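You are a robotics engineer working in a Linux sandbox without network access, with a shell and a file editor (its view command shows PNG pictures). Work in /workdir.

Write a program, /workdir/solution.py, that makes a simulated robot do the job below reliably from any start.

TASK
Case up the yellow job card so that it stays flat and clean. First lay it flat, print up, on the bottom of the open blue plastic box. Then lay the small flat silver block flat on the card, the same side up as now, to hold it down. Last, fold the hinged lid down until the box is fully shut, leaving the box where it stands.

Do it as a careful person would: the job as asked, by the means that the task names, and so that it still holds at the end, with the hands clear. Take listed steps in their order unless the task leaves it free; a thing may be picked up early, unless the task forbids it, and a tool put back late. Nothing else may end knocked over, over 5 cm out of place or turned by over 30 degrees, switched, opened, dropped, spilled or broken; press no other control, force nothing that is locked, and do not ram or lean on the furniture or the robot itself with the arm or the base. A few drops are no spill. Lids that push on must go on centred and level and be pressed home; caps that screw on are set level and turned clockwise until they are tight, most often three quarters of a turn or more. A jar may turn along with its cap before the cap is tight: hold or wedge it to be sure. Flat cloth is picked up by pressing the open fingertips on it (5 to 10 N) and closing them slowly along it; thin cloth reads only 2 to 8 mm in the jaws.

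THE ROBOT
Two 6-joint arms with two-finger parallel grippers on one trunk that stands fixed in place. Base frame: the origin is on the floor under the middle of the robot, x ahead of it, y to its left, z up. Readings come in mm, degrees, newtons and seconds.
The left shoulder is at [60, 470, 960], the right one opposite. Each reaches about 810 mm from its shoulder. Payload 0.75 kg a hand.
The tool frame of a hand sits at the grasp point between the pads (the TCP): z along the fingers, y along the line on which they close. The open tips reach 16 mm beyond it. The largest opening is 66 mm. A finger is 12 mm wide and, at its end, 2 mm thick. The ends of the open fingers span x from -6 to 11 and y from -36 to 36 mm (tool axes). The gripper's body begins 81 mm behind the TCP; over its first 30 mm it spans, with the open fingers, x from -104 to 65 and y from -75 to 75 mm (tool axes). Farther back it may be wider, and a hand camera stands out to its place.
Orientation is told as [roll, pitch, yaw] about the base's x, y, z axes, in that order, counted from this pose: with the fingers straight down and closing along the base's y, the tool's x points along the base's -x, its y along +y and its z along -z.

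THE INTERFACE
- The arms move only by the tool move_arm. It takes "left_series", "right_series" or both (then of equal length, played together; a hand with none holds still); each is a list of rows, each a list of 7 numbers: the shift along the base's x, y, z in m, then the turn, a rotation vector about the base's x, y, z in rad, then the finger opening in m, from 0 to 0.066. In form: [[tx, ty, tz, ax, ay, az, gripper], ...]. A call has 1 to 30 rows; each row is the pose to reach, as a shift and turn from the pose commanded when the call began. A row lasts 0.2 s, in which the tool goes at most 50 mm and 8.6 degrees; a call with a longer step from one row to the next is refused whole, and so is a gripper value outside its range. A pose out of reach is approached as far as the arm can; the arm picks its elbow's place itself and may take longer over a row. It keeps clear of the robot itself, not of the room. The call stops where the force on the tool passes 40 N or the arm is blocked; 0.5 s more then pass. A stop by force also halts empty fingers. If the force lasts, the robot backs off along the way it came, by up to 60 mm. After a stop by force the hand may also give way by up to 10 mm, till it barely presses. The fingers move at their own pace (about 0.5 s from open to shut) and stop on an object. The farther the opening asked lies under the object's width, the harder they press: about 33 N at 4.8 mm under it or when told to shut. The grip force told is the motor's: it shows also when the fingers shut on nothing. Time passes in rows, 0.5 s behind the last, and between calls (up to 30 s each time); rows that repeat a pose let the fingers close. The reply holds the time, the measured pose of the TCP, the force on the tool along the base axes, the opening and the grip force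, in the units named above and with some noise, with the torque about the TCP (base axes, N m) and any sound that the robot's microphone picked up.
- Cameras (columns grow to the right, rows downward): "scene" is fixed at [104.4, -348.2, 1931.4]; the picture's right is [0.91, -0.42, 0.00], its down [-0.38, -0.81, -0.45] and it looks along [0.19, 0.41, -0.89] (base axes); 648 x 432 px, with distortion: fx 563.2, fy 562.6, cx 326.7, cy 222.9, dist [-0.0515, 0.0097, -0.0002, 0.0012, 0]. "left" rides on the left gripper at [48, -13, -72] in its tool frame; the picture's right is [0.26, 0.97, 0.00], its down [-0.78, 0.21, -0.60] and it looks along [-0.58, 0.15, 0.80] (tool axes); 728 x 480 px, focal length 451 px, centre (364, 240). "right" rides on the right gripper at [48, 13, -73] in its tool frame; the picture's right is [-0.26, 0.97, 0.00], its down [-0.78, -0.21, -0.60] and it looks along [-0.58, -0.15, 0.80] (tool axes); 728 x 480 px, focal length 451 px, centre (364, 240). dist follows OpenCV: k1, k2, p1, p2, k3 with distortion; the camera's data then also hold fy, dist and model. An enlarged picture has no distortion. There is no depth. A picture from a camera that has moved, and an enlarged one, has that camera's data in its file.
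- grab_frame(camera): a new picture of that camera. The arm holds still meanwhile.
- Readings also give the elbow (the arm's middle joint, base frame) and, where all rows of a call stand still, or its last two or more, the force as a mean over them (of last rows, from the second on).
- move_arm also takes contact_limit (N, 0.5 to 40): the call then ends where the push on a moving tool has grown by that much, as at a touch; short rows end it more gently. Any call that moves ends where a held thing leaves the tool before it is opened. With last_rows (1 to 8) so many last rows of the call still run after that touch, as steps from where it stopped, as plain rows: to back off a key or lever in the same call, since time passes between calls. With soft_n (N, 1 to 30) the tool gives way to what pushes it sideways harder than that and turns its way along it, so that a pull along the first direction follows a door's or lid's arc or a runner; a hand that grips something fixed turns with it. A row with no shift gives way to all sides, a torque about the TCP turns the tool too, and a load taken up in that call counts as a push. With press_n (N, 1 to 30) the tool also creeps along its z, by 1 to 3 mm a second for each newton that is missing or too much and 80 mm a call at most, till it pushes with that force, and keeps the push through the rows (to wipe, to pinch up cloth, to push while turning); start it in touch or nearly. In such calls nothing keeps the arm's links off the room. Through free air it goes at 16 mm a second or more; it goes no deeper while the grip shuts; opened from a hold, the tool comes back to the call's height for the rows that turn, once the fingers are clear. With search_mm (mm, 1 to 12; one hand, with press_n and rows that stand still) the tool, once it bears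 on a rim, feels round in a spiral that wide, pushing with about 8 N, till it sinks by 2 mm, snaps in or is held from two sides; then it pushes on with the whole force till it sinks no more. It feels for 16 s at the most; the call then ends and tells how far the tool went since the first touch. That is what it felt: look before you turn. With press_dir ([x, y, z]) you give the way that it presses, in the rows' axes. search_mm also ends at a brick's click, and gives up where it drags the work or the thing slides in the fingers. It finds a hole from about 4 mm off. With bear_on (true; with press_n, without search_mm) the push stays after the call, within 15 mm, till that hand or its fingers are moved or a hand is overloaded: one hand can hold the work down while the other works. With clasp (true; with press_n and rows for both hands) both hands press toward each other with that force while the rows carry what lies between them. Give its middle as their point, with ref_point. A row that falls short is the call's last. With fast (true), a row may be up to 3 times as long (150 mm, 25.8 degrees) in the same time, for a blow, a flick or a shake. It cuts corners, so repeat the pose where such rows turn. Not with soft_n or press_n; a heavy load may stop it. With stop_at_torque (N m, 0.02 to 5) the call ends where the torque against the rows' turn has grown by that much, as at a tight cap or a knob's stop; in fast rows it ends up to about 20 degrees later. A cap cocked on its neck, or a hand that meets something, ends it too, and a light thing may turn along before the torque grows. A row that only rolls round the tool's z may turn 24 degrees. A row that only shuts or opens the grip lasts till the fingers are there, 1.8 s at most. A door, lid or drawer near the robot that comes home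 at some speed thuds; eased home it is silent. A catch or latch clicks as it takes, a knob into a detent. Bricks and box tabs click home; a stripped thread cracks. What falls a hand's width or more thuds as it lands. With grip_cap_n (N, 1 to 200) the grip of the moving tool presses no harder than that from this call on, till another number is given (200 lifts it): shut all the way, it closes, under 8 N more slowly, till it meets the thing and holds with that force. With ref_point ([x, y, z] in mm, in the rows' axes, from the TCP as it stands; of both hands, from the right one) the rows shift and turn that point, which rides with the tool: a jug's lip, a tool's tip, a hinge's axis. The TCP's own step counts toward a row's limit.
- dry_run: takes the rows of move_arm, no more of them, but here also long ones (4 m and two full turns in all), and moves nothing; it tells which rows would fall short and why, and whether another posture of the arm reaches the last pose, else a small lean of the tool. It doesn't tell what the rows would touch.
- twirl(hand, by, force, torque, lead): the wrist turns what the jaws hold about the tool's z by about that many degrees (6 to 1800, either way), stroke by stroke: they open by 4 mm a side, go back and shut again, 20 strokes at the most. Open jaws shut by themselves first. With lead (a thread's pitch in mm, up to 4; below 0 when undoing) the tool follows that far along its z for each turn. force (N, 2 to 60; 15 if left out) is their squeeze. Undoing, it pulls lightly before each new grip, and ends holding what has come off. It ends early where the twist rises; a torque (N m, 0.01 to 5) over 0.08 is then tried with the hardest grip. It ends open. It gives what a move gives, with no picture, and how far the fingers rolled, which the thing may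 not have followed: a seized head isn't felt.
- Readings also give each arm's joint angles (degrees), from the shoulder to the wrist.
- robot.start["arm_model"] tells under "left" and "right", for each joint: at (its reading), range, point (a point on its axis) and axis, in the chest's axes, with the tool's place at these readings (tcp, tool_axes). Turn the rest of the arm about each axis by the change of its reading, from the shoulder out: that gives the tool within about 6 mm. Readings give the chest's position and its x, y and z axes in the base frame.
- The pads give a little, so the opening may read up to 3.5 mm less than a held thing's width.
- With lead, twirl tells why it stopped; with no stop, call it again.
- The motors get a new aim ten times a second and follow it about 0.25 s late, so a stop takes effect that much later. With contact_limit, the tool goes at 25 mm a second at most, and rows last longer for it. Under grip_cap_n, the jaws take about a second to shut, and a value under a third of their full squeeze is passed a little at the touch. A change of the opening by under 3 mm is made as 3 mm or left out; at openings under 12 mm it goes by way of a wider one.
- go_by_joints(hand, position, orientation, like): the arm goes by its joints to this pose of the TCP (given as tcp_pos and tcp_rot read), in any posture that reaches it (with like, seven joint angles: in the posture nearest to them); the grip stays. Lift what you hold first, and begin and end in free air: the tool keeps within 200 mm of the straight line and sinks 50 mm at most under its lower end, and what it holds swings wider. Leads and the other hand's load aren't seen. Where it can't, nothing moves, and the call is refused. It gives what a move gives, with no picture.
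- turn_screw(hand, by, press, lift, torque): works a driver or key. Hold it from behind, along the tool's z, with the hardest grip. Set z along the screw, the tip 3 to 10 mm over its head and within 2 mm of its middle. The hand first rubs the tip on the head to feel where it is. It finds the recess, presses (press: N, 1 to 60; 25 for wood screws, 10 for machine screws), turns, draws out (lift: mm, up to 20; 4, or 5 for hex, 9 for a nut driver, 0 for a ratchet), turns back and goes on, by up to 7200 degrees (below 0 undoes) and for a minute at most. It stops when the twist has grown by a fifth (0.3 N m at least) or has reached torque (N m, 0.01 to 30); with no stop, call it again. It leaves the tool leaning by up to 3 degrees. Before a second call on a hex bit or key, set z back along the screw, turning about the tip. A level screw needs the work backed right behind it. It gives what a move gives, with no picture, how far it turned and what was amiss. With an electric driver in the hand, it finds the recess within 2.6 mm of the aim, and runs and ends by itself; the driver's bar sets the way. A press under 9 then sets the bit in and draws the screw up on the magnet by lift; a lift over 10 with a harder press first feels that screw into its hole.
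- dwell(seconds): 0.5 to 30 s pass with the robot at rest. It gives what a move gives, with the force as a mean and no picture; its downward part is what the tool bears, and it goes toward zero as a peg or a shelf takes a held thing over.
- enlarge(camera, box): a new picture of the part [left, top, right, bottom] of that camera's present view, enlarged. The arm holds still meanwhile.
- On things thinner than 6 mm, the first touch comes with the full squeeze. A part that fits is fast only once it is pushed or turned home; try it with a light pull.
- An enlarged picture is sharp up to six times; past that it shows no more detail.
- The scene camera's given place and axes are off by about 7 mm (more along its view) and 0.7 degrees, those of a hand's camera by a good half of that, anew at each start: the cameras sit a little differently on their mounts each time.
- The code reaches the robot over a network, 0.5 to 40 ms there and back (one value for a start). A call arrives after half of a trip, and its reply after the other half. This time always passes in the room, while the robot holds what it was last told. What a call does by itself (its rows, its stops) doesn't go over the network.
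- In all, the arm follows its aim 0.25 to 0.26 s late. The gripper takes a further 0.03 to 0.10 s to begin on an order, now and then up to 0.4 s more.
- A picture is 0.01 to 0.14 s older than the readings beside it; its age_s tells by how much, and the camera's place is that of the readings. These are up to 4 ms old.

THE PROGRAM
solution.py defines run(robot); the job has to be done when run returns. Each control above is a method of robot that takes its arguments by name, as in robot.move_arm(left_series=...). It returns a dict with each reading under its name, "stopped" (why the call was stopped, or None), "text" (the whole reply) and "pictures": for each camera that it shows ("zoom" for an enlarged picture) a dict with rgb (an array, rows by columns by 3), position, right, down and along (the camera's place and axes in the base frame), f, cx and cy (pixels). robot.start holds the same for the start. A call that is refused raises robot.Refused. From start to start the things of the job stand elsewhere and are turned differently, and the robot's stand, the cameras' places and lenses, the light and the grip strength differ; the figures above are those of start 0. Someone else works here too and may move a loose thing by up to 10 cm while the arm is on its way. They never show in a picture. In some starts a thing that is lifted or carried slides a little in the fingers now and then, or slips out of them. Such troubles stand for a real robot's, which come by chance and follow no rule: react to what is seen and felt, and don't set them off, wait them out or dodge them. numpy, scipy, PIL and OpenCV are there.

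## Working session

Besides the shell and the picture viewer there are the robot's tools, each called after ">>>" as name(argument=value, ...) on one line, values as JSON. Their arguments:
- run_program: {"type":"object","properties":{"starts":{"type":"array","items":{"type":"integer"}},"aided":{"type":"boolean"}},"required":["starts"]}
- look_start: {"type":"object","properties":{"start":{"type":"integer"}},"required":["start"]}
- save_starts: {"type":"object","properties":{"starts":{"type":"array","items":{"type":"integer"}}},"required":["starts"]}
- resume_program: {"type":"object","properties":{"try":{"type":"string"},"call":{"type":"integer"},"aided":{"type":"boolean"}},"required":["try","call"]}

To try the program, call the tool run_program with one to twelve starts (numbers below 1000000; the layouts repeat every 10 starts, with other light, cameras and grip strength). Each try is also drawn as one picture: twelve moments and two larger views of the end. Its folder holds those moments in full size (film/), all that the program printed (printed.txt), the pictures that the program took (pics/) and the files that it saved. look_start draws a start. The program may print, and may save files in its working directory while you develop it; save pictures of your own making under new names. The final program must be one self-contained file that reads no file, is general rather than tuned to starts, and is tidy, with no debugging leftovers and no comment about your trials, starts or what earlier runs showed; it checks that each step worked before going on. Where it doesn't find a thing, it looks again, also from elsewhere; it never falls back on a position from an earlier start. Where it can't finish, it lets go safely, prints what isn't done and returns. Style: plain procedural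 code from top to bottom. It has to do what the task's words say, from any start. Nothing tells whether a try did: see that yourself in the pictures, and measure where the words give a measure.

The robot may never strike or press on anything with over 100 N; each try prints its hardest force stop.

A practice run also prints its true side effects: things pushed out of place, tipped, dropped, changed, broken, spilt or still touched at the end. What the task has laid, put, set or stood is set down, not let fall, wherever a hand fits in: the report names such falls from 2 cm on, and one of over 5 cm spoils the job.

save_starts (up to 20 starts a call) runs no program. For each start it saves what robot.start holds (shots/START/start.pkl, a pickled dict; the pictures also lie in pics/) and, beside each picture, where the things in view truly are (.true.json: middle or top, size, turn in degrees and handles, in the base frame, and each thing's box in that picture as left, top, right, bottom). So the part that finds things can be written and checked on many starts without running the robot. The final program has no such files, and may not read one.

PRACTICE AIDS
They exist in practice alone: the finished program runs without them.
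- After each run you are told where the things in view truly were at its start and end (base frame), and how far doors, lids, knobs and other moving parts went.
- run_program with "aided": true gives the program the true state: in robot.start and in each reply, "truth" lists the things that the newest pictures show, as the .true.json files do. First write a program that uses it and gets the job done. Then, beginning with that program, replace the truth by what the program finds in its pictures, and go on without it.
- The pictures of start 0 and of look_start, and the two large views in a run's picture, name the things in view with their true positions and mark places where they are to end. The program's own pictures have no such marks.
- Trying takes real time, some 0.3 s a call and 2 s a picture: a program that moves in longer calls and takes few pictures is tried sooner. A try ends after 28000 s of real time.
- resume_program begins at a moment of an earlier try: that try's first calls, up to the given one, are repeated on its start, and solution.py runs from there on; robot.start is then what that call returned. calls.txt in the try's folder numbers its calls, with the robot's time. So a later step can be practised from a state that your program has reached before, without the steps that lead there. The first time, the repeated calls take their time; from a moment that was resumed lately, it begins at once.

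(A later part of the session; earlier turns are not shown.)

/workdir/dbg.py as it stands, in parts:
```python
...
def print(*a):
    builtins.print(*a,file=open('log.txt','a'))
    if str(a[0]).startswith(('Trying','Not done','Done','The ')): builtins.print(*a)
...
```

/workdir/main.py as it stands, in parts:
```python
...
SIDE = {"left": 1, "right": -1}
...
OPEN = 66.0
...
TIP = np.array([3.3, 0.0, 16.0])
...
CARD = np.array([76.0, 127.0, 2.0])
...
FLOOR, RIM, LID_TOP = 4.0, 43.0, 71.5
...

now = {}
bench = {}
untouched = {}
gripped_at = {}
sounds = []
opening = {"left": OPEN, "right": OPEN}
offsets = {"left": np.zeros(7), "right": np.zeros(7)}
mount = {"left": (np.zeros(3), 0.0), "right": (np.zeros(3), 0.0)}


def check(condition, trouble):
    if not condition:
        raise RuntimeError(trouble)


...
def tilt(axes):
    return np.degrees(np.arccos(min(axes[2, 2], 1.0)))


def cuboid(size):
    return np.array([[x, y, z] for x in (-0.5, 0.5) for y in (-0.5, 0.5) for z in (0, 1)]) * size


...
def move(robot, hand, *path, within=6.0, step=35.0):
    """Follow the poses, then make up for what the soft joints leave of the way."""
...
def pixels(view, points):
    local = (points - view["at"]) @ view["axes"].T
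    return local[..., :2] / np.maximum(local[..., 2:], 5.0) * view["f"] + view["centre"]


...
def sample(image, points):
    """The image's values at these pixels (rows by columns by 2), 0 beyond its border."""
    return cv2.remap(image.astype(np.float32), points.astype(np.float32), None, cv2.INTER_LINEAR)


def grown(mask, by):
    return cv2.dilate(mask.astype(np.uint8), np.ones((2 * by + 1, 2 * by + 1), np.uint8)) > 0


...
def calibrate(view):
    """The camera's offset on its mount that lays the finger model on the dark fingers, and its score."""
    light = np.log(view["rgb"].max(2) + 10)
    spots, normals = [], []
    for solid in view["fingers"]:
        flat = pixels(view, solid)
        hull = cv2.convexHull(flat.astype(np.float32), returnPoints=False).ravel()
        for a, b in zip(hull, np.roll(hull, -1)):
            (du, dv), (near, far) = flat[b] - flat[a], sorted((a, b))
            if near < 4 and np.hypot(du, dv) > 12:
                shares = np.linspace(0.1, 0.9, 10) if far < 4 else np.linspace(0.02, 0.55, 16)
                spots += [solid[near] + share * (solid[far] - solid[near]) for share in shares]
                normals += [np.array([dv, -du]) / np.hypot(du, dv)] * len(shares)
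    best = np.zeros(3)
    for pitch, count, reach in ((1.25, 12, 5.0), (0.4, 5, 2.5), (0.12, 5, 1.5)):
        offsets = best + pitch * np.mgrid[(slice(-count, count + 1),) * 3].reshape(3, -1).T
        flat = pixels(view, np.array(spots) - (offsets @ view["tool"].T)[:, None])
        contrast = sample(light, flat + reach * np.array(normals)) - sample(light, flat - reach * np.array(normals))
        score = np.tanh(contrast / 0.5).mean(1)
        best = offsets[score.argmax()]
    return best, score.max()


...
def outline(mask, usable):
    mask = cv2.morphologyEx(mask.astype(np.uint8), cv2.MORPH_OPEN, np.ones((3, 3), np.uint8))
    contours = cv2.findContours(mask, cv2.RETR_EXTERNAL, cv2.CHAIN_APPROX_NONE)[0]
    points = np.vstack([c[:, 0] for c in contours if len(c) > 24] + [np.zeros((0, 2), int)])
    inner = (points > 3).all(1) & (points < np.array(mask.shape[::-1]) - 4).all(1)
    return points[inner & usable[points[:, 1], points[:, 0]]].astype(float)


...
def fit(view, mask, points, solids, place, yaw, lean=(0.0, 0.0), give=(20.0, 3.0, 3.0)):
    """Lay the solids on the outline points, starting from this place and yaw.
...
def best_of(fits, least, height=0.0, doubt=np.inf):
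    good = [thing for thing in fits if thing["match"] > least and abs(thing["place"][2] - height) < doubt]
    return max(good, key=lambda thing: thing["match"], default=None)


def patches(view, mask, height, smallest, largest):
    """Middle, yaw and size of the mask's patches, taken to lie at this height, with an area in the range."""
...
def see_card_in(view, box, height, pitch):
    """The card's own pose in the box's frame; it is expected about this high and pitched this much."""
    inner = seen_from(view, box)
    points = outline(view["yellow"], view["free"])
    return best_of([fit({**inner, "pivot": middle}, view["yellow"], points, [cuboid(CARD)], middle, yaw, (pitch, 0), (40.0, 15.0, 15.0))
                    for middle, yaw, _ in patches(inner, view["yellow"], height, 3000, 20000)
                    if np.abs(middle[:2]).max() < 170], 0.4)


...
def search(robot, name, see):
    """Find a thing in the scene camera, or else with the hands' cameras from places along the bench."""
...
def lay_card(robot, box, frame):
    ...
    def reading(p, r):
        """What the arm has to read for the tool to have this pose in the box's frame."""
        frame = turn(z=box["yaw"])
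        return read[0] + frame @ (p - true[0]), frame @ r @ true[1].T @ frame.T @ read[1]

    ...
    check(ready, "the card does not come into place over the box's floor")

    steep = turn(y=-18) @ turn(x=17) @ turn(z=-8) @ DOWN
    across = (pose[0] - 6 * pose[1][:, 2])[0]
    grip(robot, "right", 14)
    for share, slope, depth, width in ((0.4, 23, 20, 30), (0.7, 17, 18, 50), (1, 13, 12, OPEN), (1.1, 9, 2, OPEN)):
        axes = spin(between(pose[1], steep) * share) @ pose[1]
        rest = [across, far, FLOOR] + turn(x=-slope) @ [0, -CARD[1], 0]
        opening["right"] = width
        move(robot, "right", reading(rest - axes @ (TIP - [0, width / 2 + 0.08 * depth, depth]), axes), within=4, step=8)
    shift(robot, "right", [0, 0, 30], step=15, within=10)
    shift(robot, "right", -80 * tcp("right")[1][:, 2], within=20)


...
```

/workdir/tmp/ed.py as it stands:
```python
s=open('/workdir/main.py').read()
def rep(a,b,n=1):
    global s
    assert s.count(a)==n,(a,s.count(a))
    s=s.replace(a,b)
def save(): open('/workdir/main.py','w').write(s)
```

>>> run_program(starts=[87,88,89,90,92], aided=true)

```text
start 87: the program ran to its end; ended at 249 s after 204 calls; force stops 0; side effects: none; picture: runs/034_start87/film.png
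truly, at the start (base frame, mm): job card middle [440.0, -220.0, 901.0], turned -90.0 degrees; lunch box top [460.0, 20.0, 904.0], turned -90.0 degrees; gauge block middle [420.0, 230.0, 904.0], turned 0.0 degrees; lunch box lid middle [572.0, 20.0, 1010.0], turned to 105.0 degrees (shut 0.0, open 105.0); lunch box middle [460.0, 20.0, 921.0], turned -90.0 degrees
truly, at the end (base frame, mm): job card middle [459.0, 39.0, 905.0], turned -90.0 degrees; lunch box top [461.0, 23.0, 904.0], turned -89.0 degrees; gauge block middle [463.0, 33.0, 911.0], turned -47.0 degrees; lunch box lid middle [459.0, 23.0, 967.0], turned to -0.0 degrees (shut 0.0, open 105.0); parts carton middle [460.0, 520.0, 935.0], turned -88.0 degrees
truly, parts that move: lunch box lid turns from 0 (shut) to 105 (open) degrees: 105 at the start, -0 to 105 on the way, -0 at the end; stamps drawer slides from 0 (shut) to 368 (open) mm: 0 at the start, 0 to 0 on the way, 0 at the end; job clock punch button slides from 0 (shut) to 5 (open) mm: -0 at the start, -0 to -0 on the way, -0 at the end; job clock mode dial turns from 0 (shut) to 70 (open) degrees: -0 at the start, -0 to -0 on the way, -0 at the end
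Trying to lay the block on the card: INJECTED drop [-22.  12.  80.] -13
Done: the card lies under the block in the shut box.

start 88: the program ran to its end; ended at 231 s after 191 calls; force stops 0; side effects: none; picture: runs/034_start88/film.png
truly, at the start (base frame, mm): job card middle [440.0, -220.0, 901.0], turned -90.0 degrees; lunch box top [460.0, 20.0, 904.0], turned -90.0 degrees; gauge block middle [420.0, 230.0, 904.0], turned 0.0 degrees; lunch box lid middle [572.0, 20.0, 1010.0], turned to 105.0 degrees (shut 0.0, open 105.0); lunch box middle [460.0, 20.0, 921.0], turned -90.0 degrees
truly, at the end (base frame, mm): job card middle [460.0, 35.0, 905.0], turned -90.0 degrees; lunch box top [462.0, 22.0, 904.0], turned -90.0 degrees; gauge block middle [462.0, 30.0, 911.0], turned 42.0 degrees; lunch box lid middle [459.0, 22.0, 967.0], turned to -0.0 degrees (shut 0.0, open 105.0); parts carton middle [460.0, 520.0, 935.0], turned -88.0 degrees
truly, parts that move: lunch box lid turns from 0 (shut) to 105 (open) degrees: 105 at the start, -0 to 105 on the way, -0 at the end; stamps drawer slides from 0 (shut) to 368 (open) mm: 0 at the start, 0 to 0 on the way, 0 at the end; job clock mode dial turns from 0 (shut) to 70 (open) degrees: -0 at the start, -0 to -0 on the way, -0 at the end; job clock punch button slides from 0 (shut) to 5 (open) mm: -0 at the start, -0 to -0 on the way, -0 at the end
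Trying to lay the block on the card: INJECTED drop [-31. 112.  80.] -0
Done: the card lies under the block in the shut box.

start 89: the program ran to its end; ended at 225 s after 190 calls; force stops 0; side effects: none; picture: runs/034_start89/film.png
truly, at the start (base frame, mm): job card middle [390.0, -220.0, 901.0], turned -90.0 degrees; lunch box top [410.0, 20.0, 904.0], turned -90.0 degrees; gauge block middle [370.0, 230.0, 904.0], turned 0.0 degrees; lunch box lid middle [522.0, 20.0, 1010.0], turned to 105.0 degrees (shut 0.0, open 105.0); lunch box middle [410.0, 20.0, 921.0], turned -90.0 degrees; rubber stamp middle [570.0, 200.0, 939.0], turned -90.0 degrees
truly, at the end (base frame, mm): job card middle [411.0, 41.0, 905.0], turned -91.0 degrees; lunch box top [412.0, 21.0, 904.0], turned -90.0 degrees; gauge block middle [415.0, 37.0, 911.0], turned -52.0 degrees; lunch box lid middle [409.0, 21.0, 967.0], turned to -0.0 degrees (shut 0.0, open 105.0); parts carton middle [410.0, 520.0, 935.0], turned -88.0 degrees; rubber stamp middle [570.0, 200.0, 939.0], turned -90.0 degrees
truly, parts that move: lunch box lid turns from 0 (shut) to 105 (open) degrees: 105 at the start, -0 to 105 on the way, -0 at the end; stamps drawer slides from 0 (shut) to 368 (open) mm: 0 at the start, 0 to 0 on the way, 0 at the end; job clock punch button slides from 0 (shut) to 5 (open) mm: -0 at the start, -0 to -0 on the way, -0 at the end; job clock mode dial turns from 0 (shut) to 70 (open) degrees: -0 at the start, -0 to -0 on the way, -0 at the end
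Trying to lay the block on the card: INJECTED drop [-33. 129.  80.] 10
Done: the card lies under the block in the shut box.

start 90: the program ran to its end; ended at 231 s after 192 calls; force stops 0; side effects: none; picture: runs/034_start90/film.png
truly, at the start (base frame, mm): job card middle [390.0, -170.0, 901.0], turned -90.0 degrees; lunch box top [410.0, 70.0, 904.0], turned -90.0 degrees; gauge block middle [370.0, 280.0, 904.0], turned 0.0 degrees; lunch box lid middle [522.0, 70.0, 1010.0], turned to 105.0 degrees (shut 0.0, open 105.0); lunch box middle [410.0, 70.0, 921.0], turned -90.0 degrees; rubber stamp middle [570.0, 250.0, 939.0], turned -90.0 degrees
truly, at the end (base frame, mm): job card middle [405.0, 95.0, 905.0], turned -92.0 degrees; lunch box top [406.0, 71.0, 904.0], turned -91.0 degrees; gauge block middle [408.0, 94.0, 911.0], turned -49.0 degrees; lunch box lid middle [403.0, 71.0, 967.0], turned to -0.0 degrees (shut 0.0, open 105.0); parts carton middle [410.0, 570.0, 935.0], turned -88.0 degrees; rubber stamp middle [570.0, 250.0, 939.0], turned -90.0 degrees; lunch box middle [406.0, 71.0, 921.0], turned -91.0 degrees
truly, parts that move: lunch box lid turns from 0 (shut) to 105 (open) degrees: 105 at the start, -0 to 105 on the way, -0 at the end; stamps drawer slides from 0 (shut) to 368 (open) mm: 0 at the start, 0 to 0 on the way, 0 at the end; job clock punch button slides from 0 (shut) to 5 (open) mm: -0 at the start, -0 to -0 on the way, -0 at the end; job clock mode dial turns from 0 (shut) to 70 (open) degrees: -0 at the start, -0 to -0 on the way, -0 at the end
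Trying to lay the block on the card: INJECTED drop [-21.  12.  80.] -5
Done: the card lies under the block in the shut box.

start 92: the program ran to its end; ended at 252 s after 210 calls; force stops 0; side effects: none; picture: runs/034_start92/film.png
truly, at the start (base frame, mm): job card middle [390.0, -270.0, 901.0], turned -90.0 degrees; lunch box top [410.0, -30.0, 904.0], turned -90.0 degrees; gauge block middle [370.0, 180.0, 904.0], turned 0.0 degrees; lunch box lid middle [522.0, -30.0, 1010.0], turned to 105.0 degrees (shut 0.0, open 105.0); parts carton middle [410.0, 470.0, 935.0], turned -88.0 degrees; parts carton middle [410.0, 730.0, 935.0], turned -90.0 degrees
truly, at the end (base frame, mm): job card middle [410.0, -10.0, 905.0], turned -90.0 degrees; lunch box top [409.0, -29.0, 904.0], turned -89.0 degrees; gauge block middle [410.0, -12.0, 911.0], turned -54.0 degrees; lunch box lid middle [407.0, -30.0, 967.0], turned to -0.0 degrees (shut 0.0, open 105.0); parts carton middle [410.0, 470.0, 935.0], turned -88.0 degrees; parts carton middle [410.0, 730.0, 935.0], turned -90.0 degrees; rubber stamp middle [570.0, 150.0, 939.0], turned -90.0 degrees
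truly, parts that move: lunch box lid turns from 0 (shut) to 105 (open) degrees: 105 at the start, -0 to 105 on the way, -0 at the end; stamps drawer slides from 0 (shut) to 368 (open) mm: 0 at the start, 0 to 0 on the way, 0 at the end; job clock punch button slides from 0 (shut) to 5 (open) mm: -0 at the start, -0 to -0 on the way, -0 at the end; job clock mode dial turns from 0 (shut) to 70 (open) degrees: -0 at the start, -0 to -0 on the way, -0 at the end
Trying to lay the block on the card: INJECTED drop [-23.  28.  80.] 0
Done: the card lies under the block in the shut box.
```

```bash
cd /workdir && python3 - <<'E'
exec(open('tmp/ed.py').read())
rep('''        offsets = best + pitch''','''        trials = best + pitch''')
rep('''(offsets @ view["tool"].T)''','''(trials @ view["tool"].T)''')
rep('''best = offsets[score.argmax()]''','''best = trials[score.argmax()]''')
rep('''now = {}
bench = {}
untouched = {}
gripped_at = {}
sounds = []
opening = {"left": OPEN, "right": OPEN}
offsets = {"left": np.zeros(7), "right": np.zeros(7)}
mount = {"left": (np.zeros(3), 0.0), "right": (np.zeros(3), 0.0)}
''','''now = {}  # the robot's latest readings
bench = {}  # its height, and the doubt in that
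untouched = {}  # the block as it lay before the first grip
gripped_at = {}  # where each hand last was with its fingers shut
sounds = []  # what the microphone has picked up
opening = {hand: OPEN for hand in SIDE}  # the openings asked of the fingers
offsets = {hand: np.zeros(7) for hand in SIDE}  # the true joint angles less the read ones
mount = {hand: (np.zeros(3), 0.0) for hand in SIDE}  # each camera's offset on its hand, and the score of that
''')
save()
E
awk 'length>120{print FILENAME":"FNR": "length}' main.py; python3 -m pyflakes main.py 2>&1 | head -3; awk 'length>120{print FNR": "$0}' main.py
```

```text
main.py:417: 136
main.py:434: 122
main.py:443: 124
main.py:478: 124
main.py:612: 122
main.py:629: 122
main.py:630: 127
main.py:631: 138
main.py:652: 141
main.py:683: 121
main.py:691: 123
python3.13: No module named pyflakes
417:     return best_of([fit({**inner, "pivot": middle}, view["yellow"], points, [cuboid(CARD)], middle, yaw, (pitch, 0), (40.0, 15.0, 15.0))
434:             if grazing or np.abs(np.log(sides / size[:2])).max() > 0.35 or np.linalg.norm((middle - centre)[:2]) > radius:
443:             block = fit(view, face, outline(face & grown(patch, 4), view["free"]), [cuboid([*size[:2], 0.01])], middle, yaw)
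478:     for hand, ahead, inward in [(hand, *spot) for spot in ((380, 220), (380, 420), (480, 250), (380, 40)) for hand in SIDE]:
612:     check(edge_yaw is None or card["place"][1] - edge[1] < CARD[1] / 2 - 5, "the card no longer stands out over the edge")
629:     spots = np.array([[u, v, CARD[2]] for u in range(-34, 19) for v in range(-58, -24)]) @ card["axes"].T + card["origin"]
630:     dark, light = (sample(view["gold"], pixels(view, spots[:, None] + np.array(steps) @ axes.T[[0, 2]])).mean(1) for steps in (
631:         [(0, -1.5), (-3, -1.5), (3, -1.5), (-4, -5), (4, -5)], [(0, 1.5), (-4, 1.5), (4, 1.5), (-7.5, -2), (7.5, -2), (-9, -5), (9, -5)]))
652:         move(robot, "right", (box["place"] + frame @ ([-4, y, z] + sloped @ [-12, 7 - 2 * half, 0]), level @ frame @ sloped @ axes), step=25)
683:         move(robot, "right", reading(rest - axes @ (TIP - [0, width / 2 + 0.08 * depth, depth]), axes), within=4, step=8)
691:     if card and tilt(card["axes"]) < 6 and card["origin"][2] < FLOOR + 9 and (np.abs(card["origin"][:2]) < [25, 38]).all():
```

```bash
cd /workdir && python3 - <<'E'
exec(open('tmp/ed.py').read())
rep('''    points = outline(view["yellow"], view["free"])
    return best_of([fit({**inner, "pivot": middle}, view["yellow"], points, [cuboid(CARD)], middle, yaw, (pitch, 0), (40.0, 15.0, 15.0))
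                    for middle, yaw, _ in patches(inner, view["yellow"], height, 3000, 20000)
                    if np.abs(middle[:2]).max() < 170], 0.4)
''','''    points, fits = outline(view["yellow"], view["free"]), []
    for middle, yaw, _ in patches(inner, view["yellow"], height, 3000, 20000):
        if np.abs(middle[:2]).max() < 170:
            fits.append(fit({**inner, "pivot": middle}, view["yellow"], points, [cuboid(CARD)], middle, yaw,
                            lean=(pitch, 0), give=(40.0, 15.0, 15.0)))
    return best_of(fits, 0.4)
''')
rep('''            if grazing or np.abs(np.log(sides / size[:2])).max() > 0.35 or np.linalg.norm((middle - centre)[:2]) > radius:
''','''            misshapen = np.abs(np.log(sides / size[:2])).max() > 0.35
            if grazing or misshapen or np.linalg.norm((middle - centre)[:2]) > radius:
''')
rep('''            block = fit(view, face, outline(face & grown(patch, 4), view["free"]), [cuboid([*size[:2], 0.01])], middle, yaw)
''','''            points = outline(face & grown(patch, 4), view["free"])
            block = fit(view, face, points, [cuboid([*size[:2], 0.01])], middle, yaw)
''')
rep('''    for hand, ahead, inward in [(hand, *spot) for spot in ((380, 220), (380, 420), (480, 250), (380, 40)) for hand in SIDE]:
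''','''    for (ahead, inward), hand in itertools.product([(380, 220), (380, 420), (480, 250), (380, 40)], SIDE):
''')
rep('''    check(edge_yaw is None or card["place"][1] - edge[1] < CARD[1] / 2 - 5, "the card no longer stands out over the edge")
''','''    overhang = CARD[1] / 2 - (card["place"] - edge)[1]
    check(edge_yaw is None or overhang > 5, "the card no longer stands out over the edge")
''')
rep('''    spots = np.array([[u, v, CARD[2]] for u in range(-34, 19) for v in range(-58, -24)]) @ card["axes"].T + card["origin"]
    dark, light = (sample(view["gold"], pixels(view, spots[:, None] + np.array(steps) @ axes.T[[0, 2]])).mean(1) for steps in (
        [(0, -1.5), (-3, -1.5), (3, -1.5), (-4, -5), (4, -5)], [(0, 1.5), (-4, 1.5), (4, 1.5), (-7.5, -2), (7.5, -2), (-9, -5), (9, -5)]))
''','''    spots = np.array([[u, v, CARD[2]] for u in range(-34, 19) for v in range(-58, -24)])
    spots = spots @ card["axes"].T + card["origin"]
    on_finger = np.array([(0, -1.5), (-3, -1.5), (3, -1.5), (-4, -5), (4, -5)])
    beside = np.array([(0, 1.5), (-4, 1.5), (4, 1.5), (-7.5, -2), (7.5, -2), (-9, -5), (9, -5)])
    dark, light = (sample(view["gold"], pixels(view, spots[:, None] + steps @ axes.T[[0, 2]])).mean(1)
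                   for steps in (on_finger, beside))
''')
rep('''        move(robot, "right", (box["place"] + frame @ ([-4, y, z] + sloped @ [-12, 7 - 2 * half, 0]), level @ frame @ sloped @ axes), step=25)
''','''        hold = box["place"] + frame @ ([-4, y, z] + sloped @ [-12, 7 - 2 * half, 0])
        move(robot, "right", (hold, level @ frame @ sloped @ axes), step=25)
''')
rep('''        opening["right"] = width
        move(robot, "right", reading(rest - axes @ (TIP - [0, width / 2 + 0.08 * depth, depth]), axes), within=4, step=8)
''','''        finger = TIP - [0, width / 2 + 0.08 * depth, depth]
        opening["right"] = width
        move(robot, "right", reading(rest - axes @ finger, axes), within=4, step=8)
''')
rep('''    if card and tilt(card["axes"]) < 6 and card["origin"][2] < FLOOR + 9 and (np.abs(card["origin"][:2]) < [25, 38]).all():
''','''    if card and tilt(card["axes"]) < 6 and (np.abs(card["origin"] - [0, 0, FLOOR]) < [25, 38, 9]).all():
''')
save()
E
grep -h "see_card_in" runs/03[1-4]*/log.txt runs/026*/log.txt | python3 -c "
import sys,re,numpy as np
Z=[]
for l in sys.stdin:
    m=re.search(r'origin \[(.*?)\] rpy \[(.*?)\]',l)
    if m:
        o=np.array(m[1].split(),float); r=np.array(m[2].split(),float)
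        if abs(r[0])<10: Z.append([*o,*r[:2]])
Z=np.array(Z); print(len(Z),Z.min(0),Z.max(0),np.percentile(Z,[2,50,98],axis=0).round(1))"; awk 'length>120' main.py | wc -l
```

```text
184 [-7.1 12.3  2.9 -4.9 -0.8] [ 0.3 27.5 10.8  0.6  0.2] [[-3.8 12.6  3.4 -3.7 -0.6]
 [-1.6 15.8  4.9 -0.1 -0.2]
 [ 0.3 21.3 10.3  0.5  0.1]]
0
```

```bash
cd /workdir && cp main.py main_v6.py && cp main.py solution.py && python3 -c "import solution"
```

```text
(no output)
```

>>> run_program(starts=[100])

```text
start 100: the program ran to its end; ended at 234 s after 193 calls; force stops 0; side effects: none; picture: runs/035_start100/film.png
truly, at the start (base frame, mm): job card middle [390.0, -170.0, 901.0], turned -90.0 degrees; lunch box top [410.0, 70.0, 904.0], turned -90.0 degrees; gauge block middle [370.0, 280.0, 904.0], turned 0.0 degrees; lunch box lid middle [522.0, 70.0, 1010.0], turned to 105.0 degrees (shut 0.0, open 105.0); lunch box middle [410.0, 70.0, 921.0], turned -90.0 degrees; rubber stamp middle [570.0, 250.0, 939.0], turned -90.0 degrees
truly, at the end (base frame, mm): job card middle [409.0, 91.0, 905.0], turned -91.0 degrees; lunch box top [412.0, 71.0, 904.0], turned -90.0 degrees; gauge block middle [414.0, 88.0, 911.0], turned -48.0 degrees; lunch box lid middle [409.0, 71.0, 967.0], turned to -0.0 degrees (shut 0.0, open 105.0); parts carton middle [410.0, 570.0, 935.0], turned -88.0 degrees; rubber stamp middle [570.0, 250.0, 939.0], turned -90.0 degrees; lunch box middle [412.0, 71.0, 921.0], turned -90.0 degrees
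truly, parts that move: lunch box lid turns from 0 (shut) to 105 (open) degrees: 105 at the start, -0 to 105 on the way, -0 at the end; stamps drawer slides from 0 (shut) to 368 (open) mm: 0 at the start, 0 to 0 on the way, 0 at the end; job clock mode dial turns from 0 (shut) to 70 (open) degrees: -0 at the start, -0 to -0 on the way, -0 at the end
Trying to lay the block on the card: stopped in row 1 (left hand): the held thing left the tool; the commanded pose is now the measured one
Done: the card lies under the block in the shut box.
```

View /workdir/runs/035_start100/film.png

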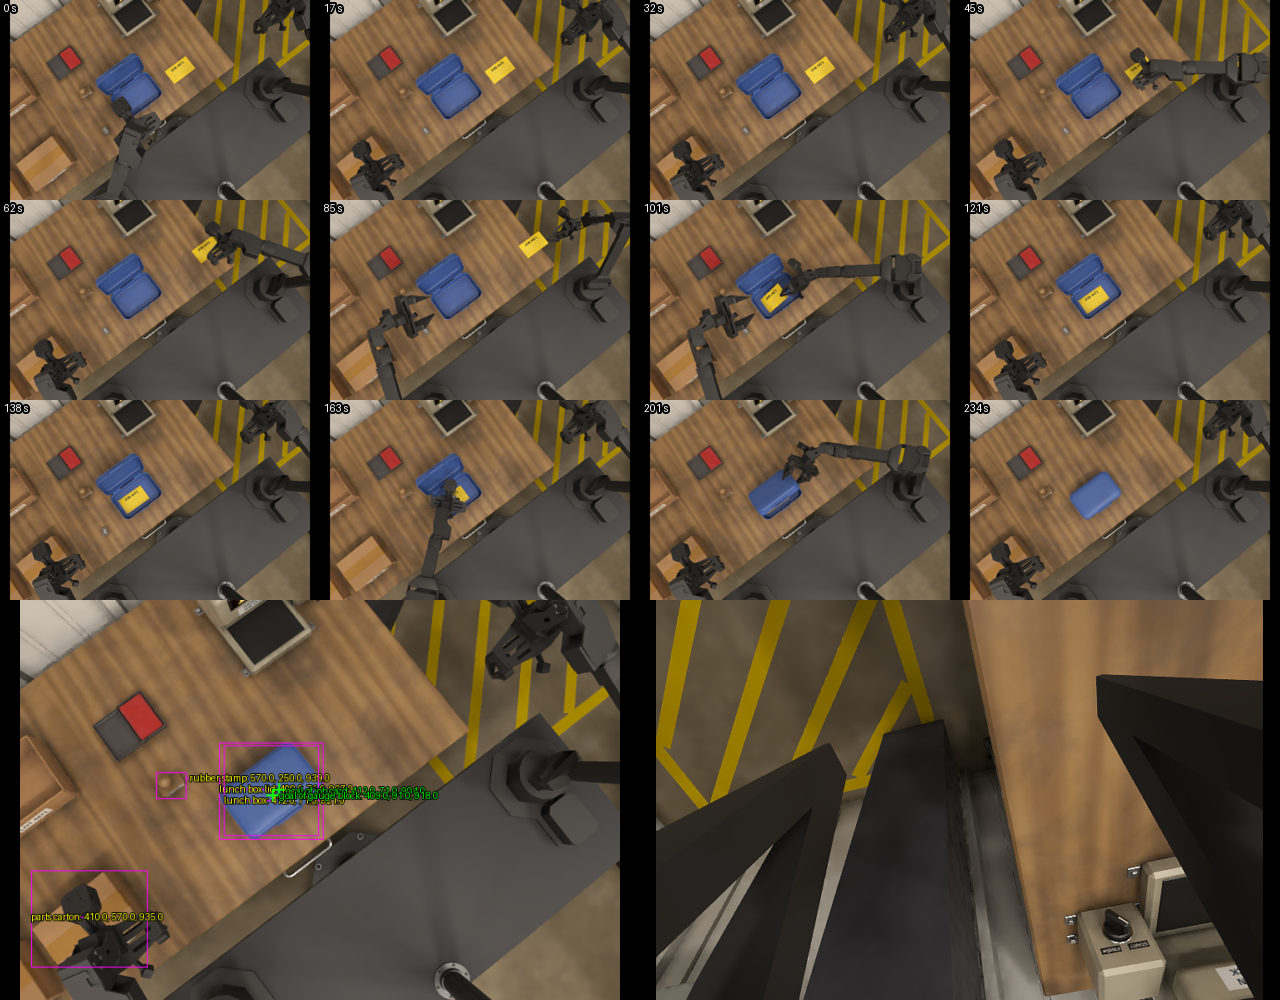

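```bash
cd /workdir && cmp main.py solution.py && echo same; ls runs/035_start100/pics | tail -12; ls runs/035_start100/film
```

```text
same
177_scene.json
177_scene.png
180_right.json
180_right.png
182_right.json
182_right.png
186_right.json
186_right.png
201_right.json
201_right.png
219_right.json
219_right.png
00_0s.png
01_17s.png
02_32s.png
03_45s.png
04_62s.png
05_85s.png
06_101s.png
07_121s.png
08_138s.png
09_163s.png
10_201s.png
11_234s.png
```

>>> run_program(starts=[101,102,103,104,105,106,107,108,109,110])

```text
start 101: the program ran to its end; ended at 204 s after 166 calls; force stops 0; side effects: none; picture: runs/036_start101/film.png
truly, at the start (base frame, mm): job card middle [440.0, -220.0, 901.0], turned -90.0 degrees; lunch box top [460.0, 20.0, 904.0], turned -90.0 degrees; gauge block middle [420.0, 230.0, 904.0], turned 0.0 degrees; lunch box lid middle [572.0, 20.0, 1010.0], turned to 105.0 degrees (shut 0.0, open 105.0); parts carton middle [460.0, 520.0, 935.0], turned -88.0 degrees; parts carton middle [460.0, 780.0, 935.0], turned -90.0 degrees
truly, at the end (base frame, mm): job card middle [460.0, 39.0, 905.0], turned -91.0 degrees; lunch box top [462.0, 23.0, 904.0], turned -89.0 degrees; gauge block middle [464.0, 35.0, 911.0], turned -48.0 degrees; lunch box lid middle [459.0, 23.0, 967.0], turned to -0.0 degrees (shut 0.0, open 105.0); parts carton middle [460.0, 520.0, 935.0], turned -88.0 degrees
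truly, parts that move: lunch box lid turns from 0 (shut) to 105 (open) degrees: 105 at the start, -0 to 105 on the way, -0 at the end; stamps drawer slides from 0 (shut) to 368 (open) mm: 0 at the start, 0 to 0 on the way, 0 at the end; job clock punch button slides from 0 (shut) to 5 (open) mm: -0 at the start, -0 to -0 on the way, -0 at the end; job clock mode dial turns from 0 (shut) to 70 (open) degrees: -0 at the start, -0 to -0 on the way, -0 at the end
Done: the card lies under the block in the shut box.

start 102: the program ran to its end; ended at 246 s after 198 calls; force stops 0; side effects: none; picture: runs/036_start102/film.png
truly, at the start (base frame, mm): job card middle [390.0, -270.0, 901.0], turned -90.0 degrees; lunch box top [410.0, -30.0, 904.0], turned -90.0 degrees; gauge block middle [370.0, 180.0, 904.0], turned 0.0 degrees; lunch box lid middle [522.0, -30.0, 1010.0], turned to 105.0 degrees (shut 0.0, open 105.0); parts carton middle [410.0, 470.0, 935.0], turned -88.0 degrees; lunch box middle [410.0, -30.0, 921.0], turned -90.0 degrees; parts carton middle [410.0, 730.0, 935.0], turned -90.0 degrees
truly, at the end (base frame, mm): job card middle [412.0, -11.0, 905.0], turned -90.0 degrees; lunch box top [412.0, -29.0, 904.0], turned -90.0 degrees; gauge block middle [416.0, -14.0, 911.0], turned -54.0 degrees; lunch box lid middle [409.0, -29.0, 967.0], turned to -0.0 degrees (shut 0.0, open 105.0)
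truly, parts that move: lunch box lid turns from 0 (shut) to 105 (open) degrees: 105 at the start, -0 to 105 on the way, -0 at the end; stamps drawer slides from 0 (shut) to 368 (open) mm: 0 at the start, 0 to 0 on the way, 0 at the end; job clock punch button slides from 0 (shut) to 5 (open) mm: -0 at the start, -0 to -0 on the way, -0 at the end; job clock mode dial turns from 0 (shut) to 70 (open) degrees: -0 at the start, -0 to -0 on the way, -0 at the end
Trying to lay the block on the card: stopped in row 1 (left hand): the held thing left the tool; the commanded pose is now the measured one
Done: the card lies under the block in the shut box.

start 103: the program ran to its end; ended at 205 s after 170 calls; force stops 0; side effects: none; picture: runs/036_start103/film.png
truly, at the start (base frame, mm): job card middle [390.0, -270.0, 901.0], turned -90.0 degrees; lunch box top [410.0, -30.0, 904.0], turned -90.0 degrees; gauge block middle [370.0, 180.0, 904.0], turned 0.0 degrees; lunch box lid middle [522.0, -30.0, 1010.0], turned to 105.0 degrees (shut 0.0, open 105.0); parts carton middle [410.0, 470.0, 935.0], turned -88.0 degrees; lunch box middle [410.0, -30.0, 921.0], turned -90.0 degrees; parts carton middle [410.0, 730.0, 935.0], turned -90.0 degrees
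truly, at the end (base frame, mm): job card middle [410.0, -9.0, 905.0], turned -92.0 degrees; lunch box top [411.0, -29.0, 904.0], turned -90.0 degrees; gauge block middle [411.0, -12.0, 911.0], turned -55.0 degrees; lunch box lid middle [408.0, -29.0, 967.0], turned to -0.0 degrees (shut 0.0, open 105.0); parts carton middle [410.0, 470.0, 935.0], turned -88.0 degrees; parts carton middle [410.0, 730.0, 935.0], turned -90.0 degrees; rubber stamp middle [570.0, 150.0, 939.0], turned -90.0 degrees
truly, parts that move: lunch box lid turns from 0 (shut) to 105 (open) degrees: 105 at the start, -0 to 105 on the way, -0 at the end; stamps drawer slides from 0 (shut) to 368 (open) mm: 0 at the start, 0 to 0 on the way, 0 at the end; job clock punch button slides from 0 (shut) to 5 (open) mm: -0 at the start, -0 to -0 on the way, -0 at the end; job clock mode dial turns from 0 (shut) to 70 (open) degrees: -0 at the start, -0 to -0 on the way, -0 at the end
Done: the card lies under the block in the shut box.

start 104: the program ran to its end; ended at 216 s after 171 calls; force stops 0; side effects: none; picture: runs/036_start104/film.png
truly, at the start (base frame, mm): job card middle [440.0, -220.0, 901.0], turned -90.0 degrees; lunch box top [460.0, 20.0, 904.0], turned -90.0 degrees; gauge block middle [420.0, 230.0, 904.0], turned 0.0 degrees; lunch box lid middle [572.0, 20.0, 1010.0], turned to 105.0 degrees (shut 0.0, open 105.0); parts carton middle [460.0, 520.0, 935.0], turned -88.0 degrees; parts carton middle [460.0, 780.0, 935.0], turned -90.0 degrees
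truly, at the end (base frame, mm): job card middle [460.0, 34.0, 905.0], turned -91.0 degrees; lunch box top [460.0, 20.0, 904.0], turned -89.0 degrees; gauge block middle [465.0, 30.0, 911.0], turned -47.0 degrees; lunch box lid middle [457.0, 20.0, 967.0], turned to -0.0 degrees (shut 0.0, open 105.0); parts carton middle [460.0, 520.0, 935.0], turned -88.0 degrees
truly, parts that move: lunch box lid turns from 0 (shut) to 105 (open) degrees: 105 at the start, -0 to 105 on the way, -0 at the end; stamps drawer slides from 0 (shut) to 368 (open) mm: 0 at the start, 0 to 0 on the way, 0 at the end; job clock punch button slides from 0 (shut) to 5 (open) mm: -0 at the start, -0 to -0 on the way, -0 at the end; job clock mode dial turns from 0 (shut) to 70 (open) degrees: -0 at the start, -0 to -0 on the way, -0 at the end
Done: the card lies under the block in the shut box.

start 105: the program ran to its end; ended at 234 s after 188 calls; force stops 0; side effects: none; picture: runs/036_start105/film.png
truly, at the start (base frame, mm): job card middle [440.0, -220.0, 901.0], turned -90.0 degrees; lunch box top [460.0, 20.0, 904.0], turned -90.0 degrees; gauge block middle [420.0, 230.0, 904.0], turned 0.0 degrees; lunch box lid middle [572.0, 20.0, 1010.0], turned to 105.0 degrees (shut 0.0, open 105.0); parts carton middle [460.0, 520.0, 935.0], turned -88.0 degrees; lunch box middle [460.0, 20.0, 921.0], turned -90.0 degrees; parts carton middle [460.0, 780.0, 935.0], turned -90.0 degrees
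truly, at the end (base frame, mm): job card middle [460.0, 38.0, 905.0], turned -90.0 degrees; lunch box top [460.0, 21.0, 904.0], turned -89.0 degrees; gauge block middle [465.0, 35.0, 911.0], turned -48.0 degrees; lunch box lid middle [458.0, 21.0, 967.0], turned to -0.0 degrees (shut 0.0, open 105.0); parts carton middle [460.0, 520.0, 935.0], turned -88.0 degrees
truly, parts that move: lunch box lid turns from 0 (shut) to 105 (open) degrees: 105 at the start, -0 to 105 on the way, -0 at the end; stamps drawer slides from 0 (shut) to 368 (open) mm: 0 at the start, 0 to 0 on the way, 0 at the end; job clock mode dial turns from 0 (shut) to 70 (open) degrees: -0 at the start, -0 to -0 on the way, -0 at the end
Trying to lay the block on the card: the fingers missed the block
Done: the card lies under the block in the shut box.

start 106: the program ran to its end; ended at 228 s after 184 calls; force stops 0; side effects: none; picture: runs/036_start106/film.png
truly, at the start (base frame, mm): job card middle [440.0, -220.0, 901.0], turned -90.0 degrees; lunch box top [460.0, 20.0, 904.0], turned -90.0 degrees; gauge block middle [420.0, 230.0, 904.0], turned 0.0 degrees; lunch box lid middle [572.0, 20.0, 1010.0], turned to 105.0 degrees (shut 0.0, open 105.0); lunch box middle [460.0, 20.0, 921.0], turned -90.0 degrees; rubber stamp middle [620.0, 200.0, 939.0], turned -90.0 degrees
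truly, at the end (base frame, mm): job card middle [457.0, 34.0, 905.0], turned -89.0 degrees; lunch box top [460.0, 20.0, 904.0], turned -90.0 degrees; gauge block middle [462.0, 32.0, 911.0], turned -48.0 degrees; lunch box lid middle [457.0, 20.0, 967.0], turned to -0.0 degrees (shut 0.0, open 105.0); parts carton middle [460.0, 520.0, 935.0], turned -88.0 degrees
truly, parts that move: lunch box lid turns from 0 (shut) to 105 (open) degrees: 105 at the start, -0 to 105 on the way, -0 at the end; stamps drawer slides from 0 (shut) to 368 (open) mm: 0 at the start, 0 to 0 on the way, 0 at the end; job clock mode dial turns from 0 (shut) to 70 (open) degrees: -0 at the start, -0 to -0 on the way, -0 at the end
Done: the card lies under the block in the shut box.

start 107: the program ran to its end; ended at 214 s after 179 calls; force stops 0; side effects: none; picture: runs/036_start107/film.png
truly, at the start (base frame, mm): job card middle [440.0, -220.0, 901.0], turned -90.0 degrees; lunch box top [460.0, 20.0, 904.0], turned -90.0 degrees; gauge block middle [420.0, 230.0, 904.0], turned 0.0 degrees; lunch box lid middle [572.0, 20.0, 1010.0], turned to 105.0 degrees (shut 0.0, open 105.0); parts carton middle [460.0, 520.0, 935.0], turned -88.0 degrees; parts carton middle [460.0, 780.0, 935.0], turned -90.0 degrees
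truly, at the end (base frame, mm): job card middle [456.0, 38.0, 905.0], turned -89.0 degrees; lunch box top [461.0, 20.0, 904.0], turned -89.0 degrees; gauge block middle [458.0, 34.0, 911.0], turned -47.0 degrees; lunch box lid middle [458.0, 20.0, 967.0], turned to -0.0 degrees (shut 0.0, open 105.0)
truly, parts that move: lunch box lid turns from 0 (shut) to 105 (open) degrees: 105 at the start, -0 to 105 on the way, -0 at the end; stamps drawer slides from 0 (shut) to 368 (open) mm: 0 at the start, 0 to 0 on the way, 0 at the end; job clock mode dial turns from 0 (shut) to 70 (open) degrees: -0 at the start, -0 to -0 on the way, -0 at the end
Trying to find the box: the left arm does not reach that far
Done: the card lies under the block in the shut box.

start 108: the program ran to its end; ended at 212 s after 169 calls; force stops 0; side effects: none; picture: runs/036_start108/film.png
truly, at the start (base frame, mm): job card middle [440.0, -220.0, 901.0], turned -90.0 degrees; lunch box top [460.0, 20.0, 904.0], turned -90.0 degrees; gauge block middle [420.0, 230.0, 904.0], turned 0.0 degrees; lunch box lid middle [572.0, 20.0, 1010.0], turned to 105.0 degrees (shut 0.0, open 105.0); lunch box middle [460.0, 20.0, 921.0], turned -90.0 degrees; rubber stamp middle [620.0, 200.0, 939.0], turned -90.0 degrees
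truly, at the end (base frame, mm): job card middle [458.0, 36.0, 905.0], turned -91.0 degrees; lunch box top [461.0, 21.0, 904.0], turned -89.0 degrees; gauge block middle [462.0, 32.0, 911.0], turned -48.0 degrees; lunch box lid middle [458.0, 21.0, 967.0], turned to -0.0 degrees (shut 0.0, open 105.0); parts carton middle [460.0, 520.0, 935.0], turned -88.0 degrees
truly, parts that move: lunch box lid turns from 0 (shut) to 105 (open) degrees: 105 at the start, -0 to 105 on the way, -0 at the end; stamps drawer slides from 0 (shut) to 368 (open) mm: 0 at the start, 0 to 0 on the way, 0 at the end; job clock punch button slides from 0 (shut) to 5 (open) mm: -0 at the start, -0 to -0 on the way, -0 at the end; job clock mode dial turns from 0 (shut) to 70 (open) degrees: -0 at the start, -0 to -0 on the way, -0 at the end
Done: the card lies under the block in the shut box.

start 109: the program ran to its end; ended at 206 s after 167 calls; force stops 0; side effects: none; picture: runs/036_start109/film.png
truly, at the start (base frame, mm): job card middle [390.0, -220.0, 901.0], turned -90.0 degrees; lunch box top [410.0, 20.0, 904.0], turned -90.0 degrees; gauge block middle [370.0, 230.0, 904.0], turned 0.0 degrees; lunch box lid middle [522.0, 20.0, 1010.0], turned to 105.0 degrees (shut 0.0, open 105.0); lunch box middle [410.0, 20.0, 921.0], turned -90.0 degrees; rubber stamp middle [570.0, 200.0, 939.0], turned -90.0 degrees
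truly, at the end (base frame, mm): job card middle [410.0, 43.0, 905.0], turned -91.0 degrees; lunch box top [411.0, 24.0, 904.0], turned -90.0 degrees; gauge block middle [413.0, 37.0, 911.0], turned -52.0 degrees; lunch box lid middle [409.0, 24.0, 967.0], turned to -0.0 degrees (shut 0.0, open 105.0); rubber stamp middle [570.0, 200.0, 939.0], turned -90.0 degrees
truly, parts that move: lunch box lid turns from 0 (shut) to 105 (open) degrees: 105 at the start, -0 to 105 on the way, -0 at the end; stamps drawer slides from 0 (shut) to 368 (open) mm: 0 at the start, 0 to 0 on the way, 0 at the end; job clock mode dial turns from 0 (shut) to 70 (open) degrees: -0 at the start, -0 to -0 on the way, -0 at the end; job clock punch button slides from 0 (shut) to 5 (open) mm: -0 at the start, -0 to -0 on the way, -0 at the end
Done: the card lies under the block in the shut box.

start 110: the program ran to its end; ended at 231 s after 187 calls; force stops 0; side effects: none; picture: runs/036_start110/film.png
truly, at the start (base frame, mm): job card middle [390.0, -170.0, 901.0], turned -90.0 degrees; lunch box top [410.0, 70.0, 904.0], turned -90.0 degrees; gauge block middle [370.0, 280.0, 904.0], turned 0.0 degrees; lunch box lid middle [522.0, 70.0, 1010.0], turned to 105.0 degrees (shut 0.0, open 105.0); lunch box middle [410.0, 70.0, 921.0], turned -90.0 degrees; rubber stamp middle [570.0, 250.0, 939.0], turned -90.0 degrees
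truly, at the end (base frame, mm): job card middle [409.0, 89.0, 905.0], turned -91.0 degrees; lunch box top [412.0, 71.0, 904.0], turned -90.0 degrees; gauge block middle [410.0, 89.0, 911.0], turned -47.0 degrees; lunch box lid middle [409.0, 71.0, 967.0], turned to -0.0 degrees (shut 0.0, open 105.0); parts carton middle [410.0, 570.0, 935.0], turned -88.0 degrees; rubber stamp middle [570.0, 250.0, 939.0], turned -90.0 degrees; lunch box middle [412.0, 71.0, 921.0], turned -90.0 degrees
truly, parts that move: lunch box lid turns from 0 (shut) to 105 (open) degrees: 105 at the start, -0 to 105 on the way, -0 at the end; stamps drawer slides from 0 (shut) to 368 (open) mm: 0 at the start, 0 to 0 on the way, 0 at the end; job clock punch button slides from 0 (shut) to 5 (open) mm: -0 at the start, -0 to -0 on the way, -0 at the end; job clock mode dial turns from 0 (shut) to 70 (open) degrees: -0 at the start, -0 to -0 on the way, -0 at the end
Trying to lay the block on the card: the fingers missed the block
Done: the card lies under the block in the shut box.
```

```bash
cd /workdir && cat > tmp/last.py <<'E'
import sys,glob,cv2,numpy as np
T=[]
for r in sum((sorted(glob.glob(f'/workdir/runs/{p}*')) for p in sys.argv[1:]),[]):
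    f=sorted(glob.glob(r+'/pics/*_left.png'))[-1]; im=cv2.imread(f)
    b,g,rr=[im[...,i].astype(int) for i in range(3)]; m=(g>b+60)&(rr>b+60)&(g>0.8*rr)
    n,l,st,c=cv2.connectedComponentsWithStats(m.astype(np.uint8)); x,y=c[1+st[1:,4].argmax()].astype(int)
    t=cv2.getRectSubPix(im,(240,260),(float(x),float(y))); t=cv2.resize(t,None,fx=1.4,fy=1.4,interpolation=cv2.INTER_CUBIC)
    cv2.putText(t,r.split('start')[1],(5,25),0,0.8,(255,255,255),2); T.append(t)
while len(T)%4: T.append(T[0]*0)
cv2.imwrite('/workdir/tmp/a.png',np.vstack([np.hstack(T[k:k+4]) for k in range(0,len(T),4)]))
E
python3 tmp/last.py 035 036; for s in 105 107 110; do ls runs/036_start$s/pics/*.png | xargs -n1 basename | tr '\n' ' ' | sed 's/.png//g'; echo; done
```

```text
000_left 000_right 000_scene 005_scene 007_left 009_left 012_left 017_right 019_right 022_right 026_scene 027_scene 029_left 033_scene 035_right 038_right 042_right 046_right 053_right 056_right 060_right 064_right 071_right 074_left 077_right 088_left 092_left 093_left 096_left 112_left 113_scene 115_left 118_scene 120_left 122_left 128_left 136_scene 138_left 141_left 143_left 146_left 148_left 156_left 167_left 170_scene 172_right 174_right 178_right 193_right 214_right 
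000_left 000_right 000_scene 005_scene 010_scene 012_left 014_left 017_left 022_right 024_right 027_right 031_scene 032_scene 034_left 038_scene 040_right 043_right 047_right 051_right 058_right 061_right 064_right 068_right 075_right 077_left 081_right 094_left 097_left 098_left 102_left 117_left 118_scene 120_left 123_scene 125_left 128_left 132_left 140_left 153_left 156_scene 159_right 162_right 165_right 180_right 203_right 
000_left 000_right 000_scene 005_scene 007_left 009_left 012_left 017_right 020_right 022_right 026_scene 027_scene 029_left 033_scene 035_right 038_right 040_right 044_right 050_right 052_right 056_right 059_right 066_right 069_left 072_right 086_left 090_left 091_left 095_left 098_left 114_left 115_scene 117_left 120_scene 123_left 125_left 127_left 136_scene 138_left 141_left 143_left 145_left 148_left 156_left 168_left 172_scene 174_right 176_right 180_right 197_right 214_right 
```

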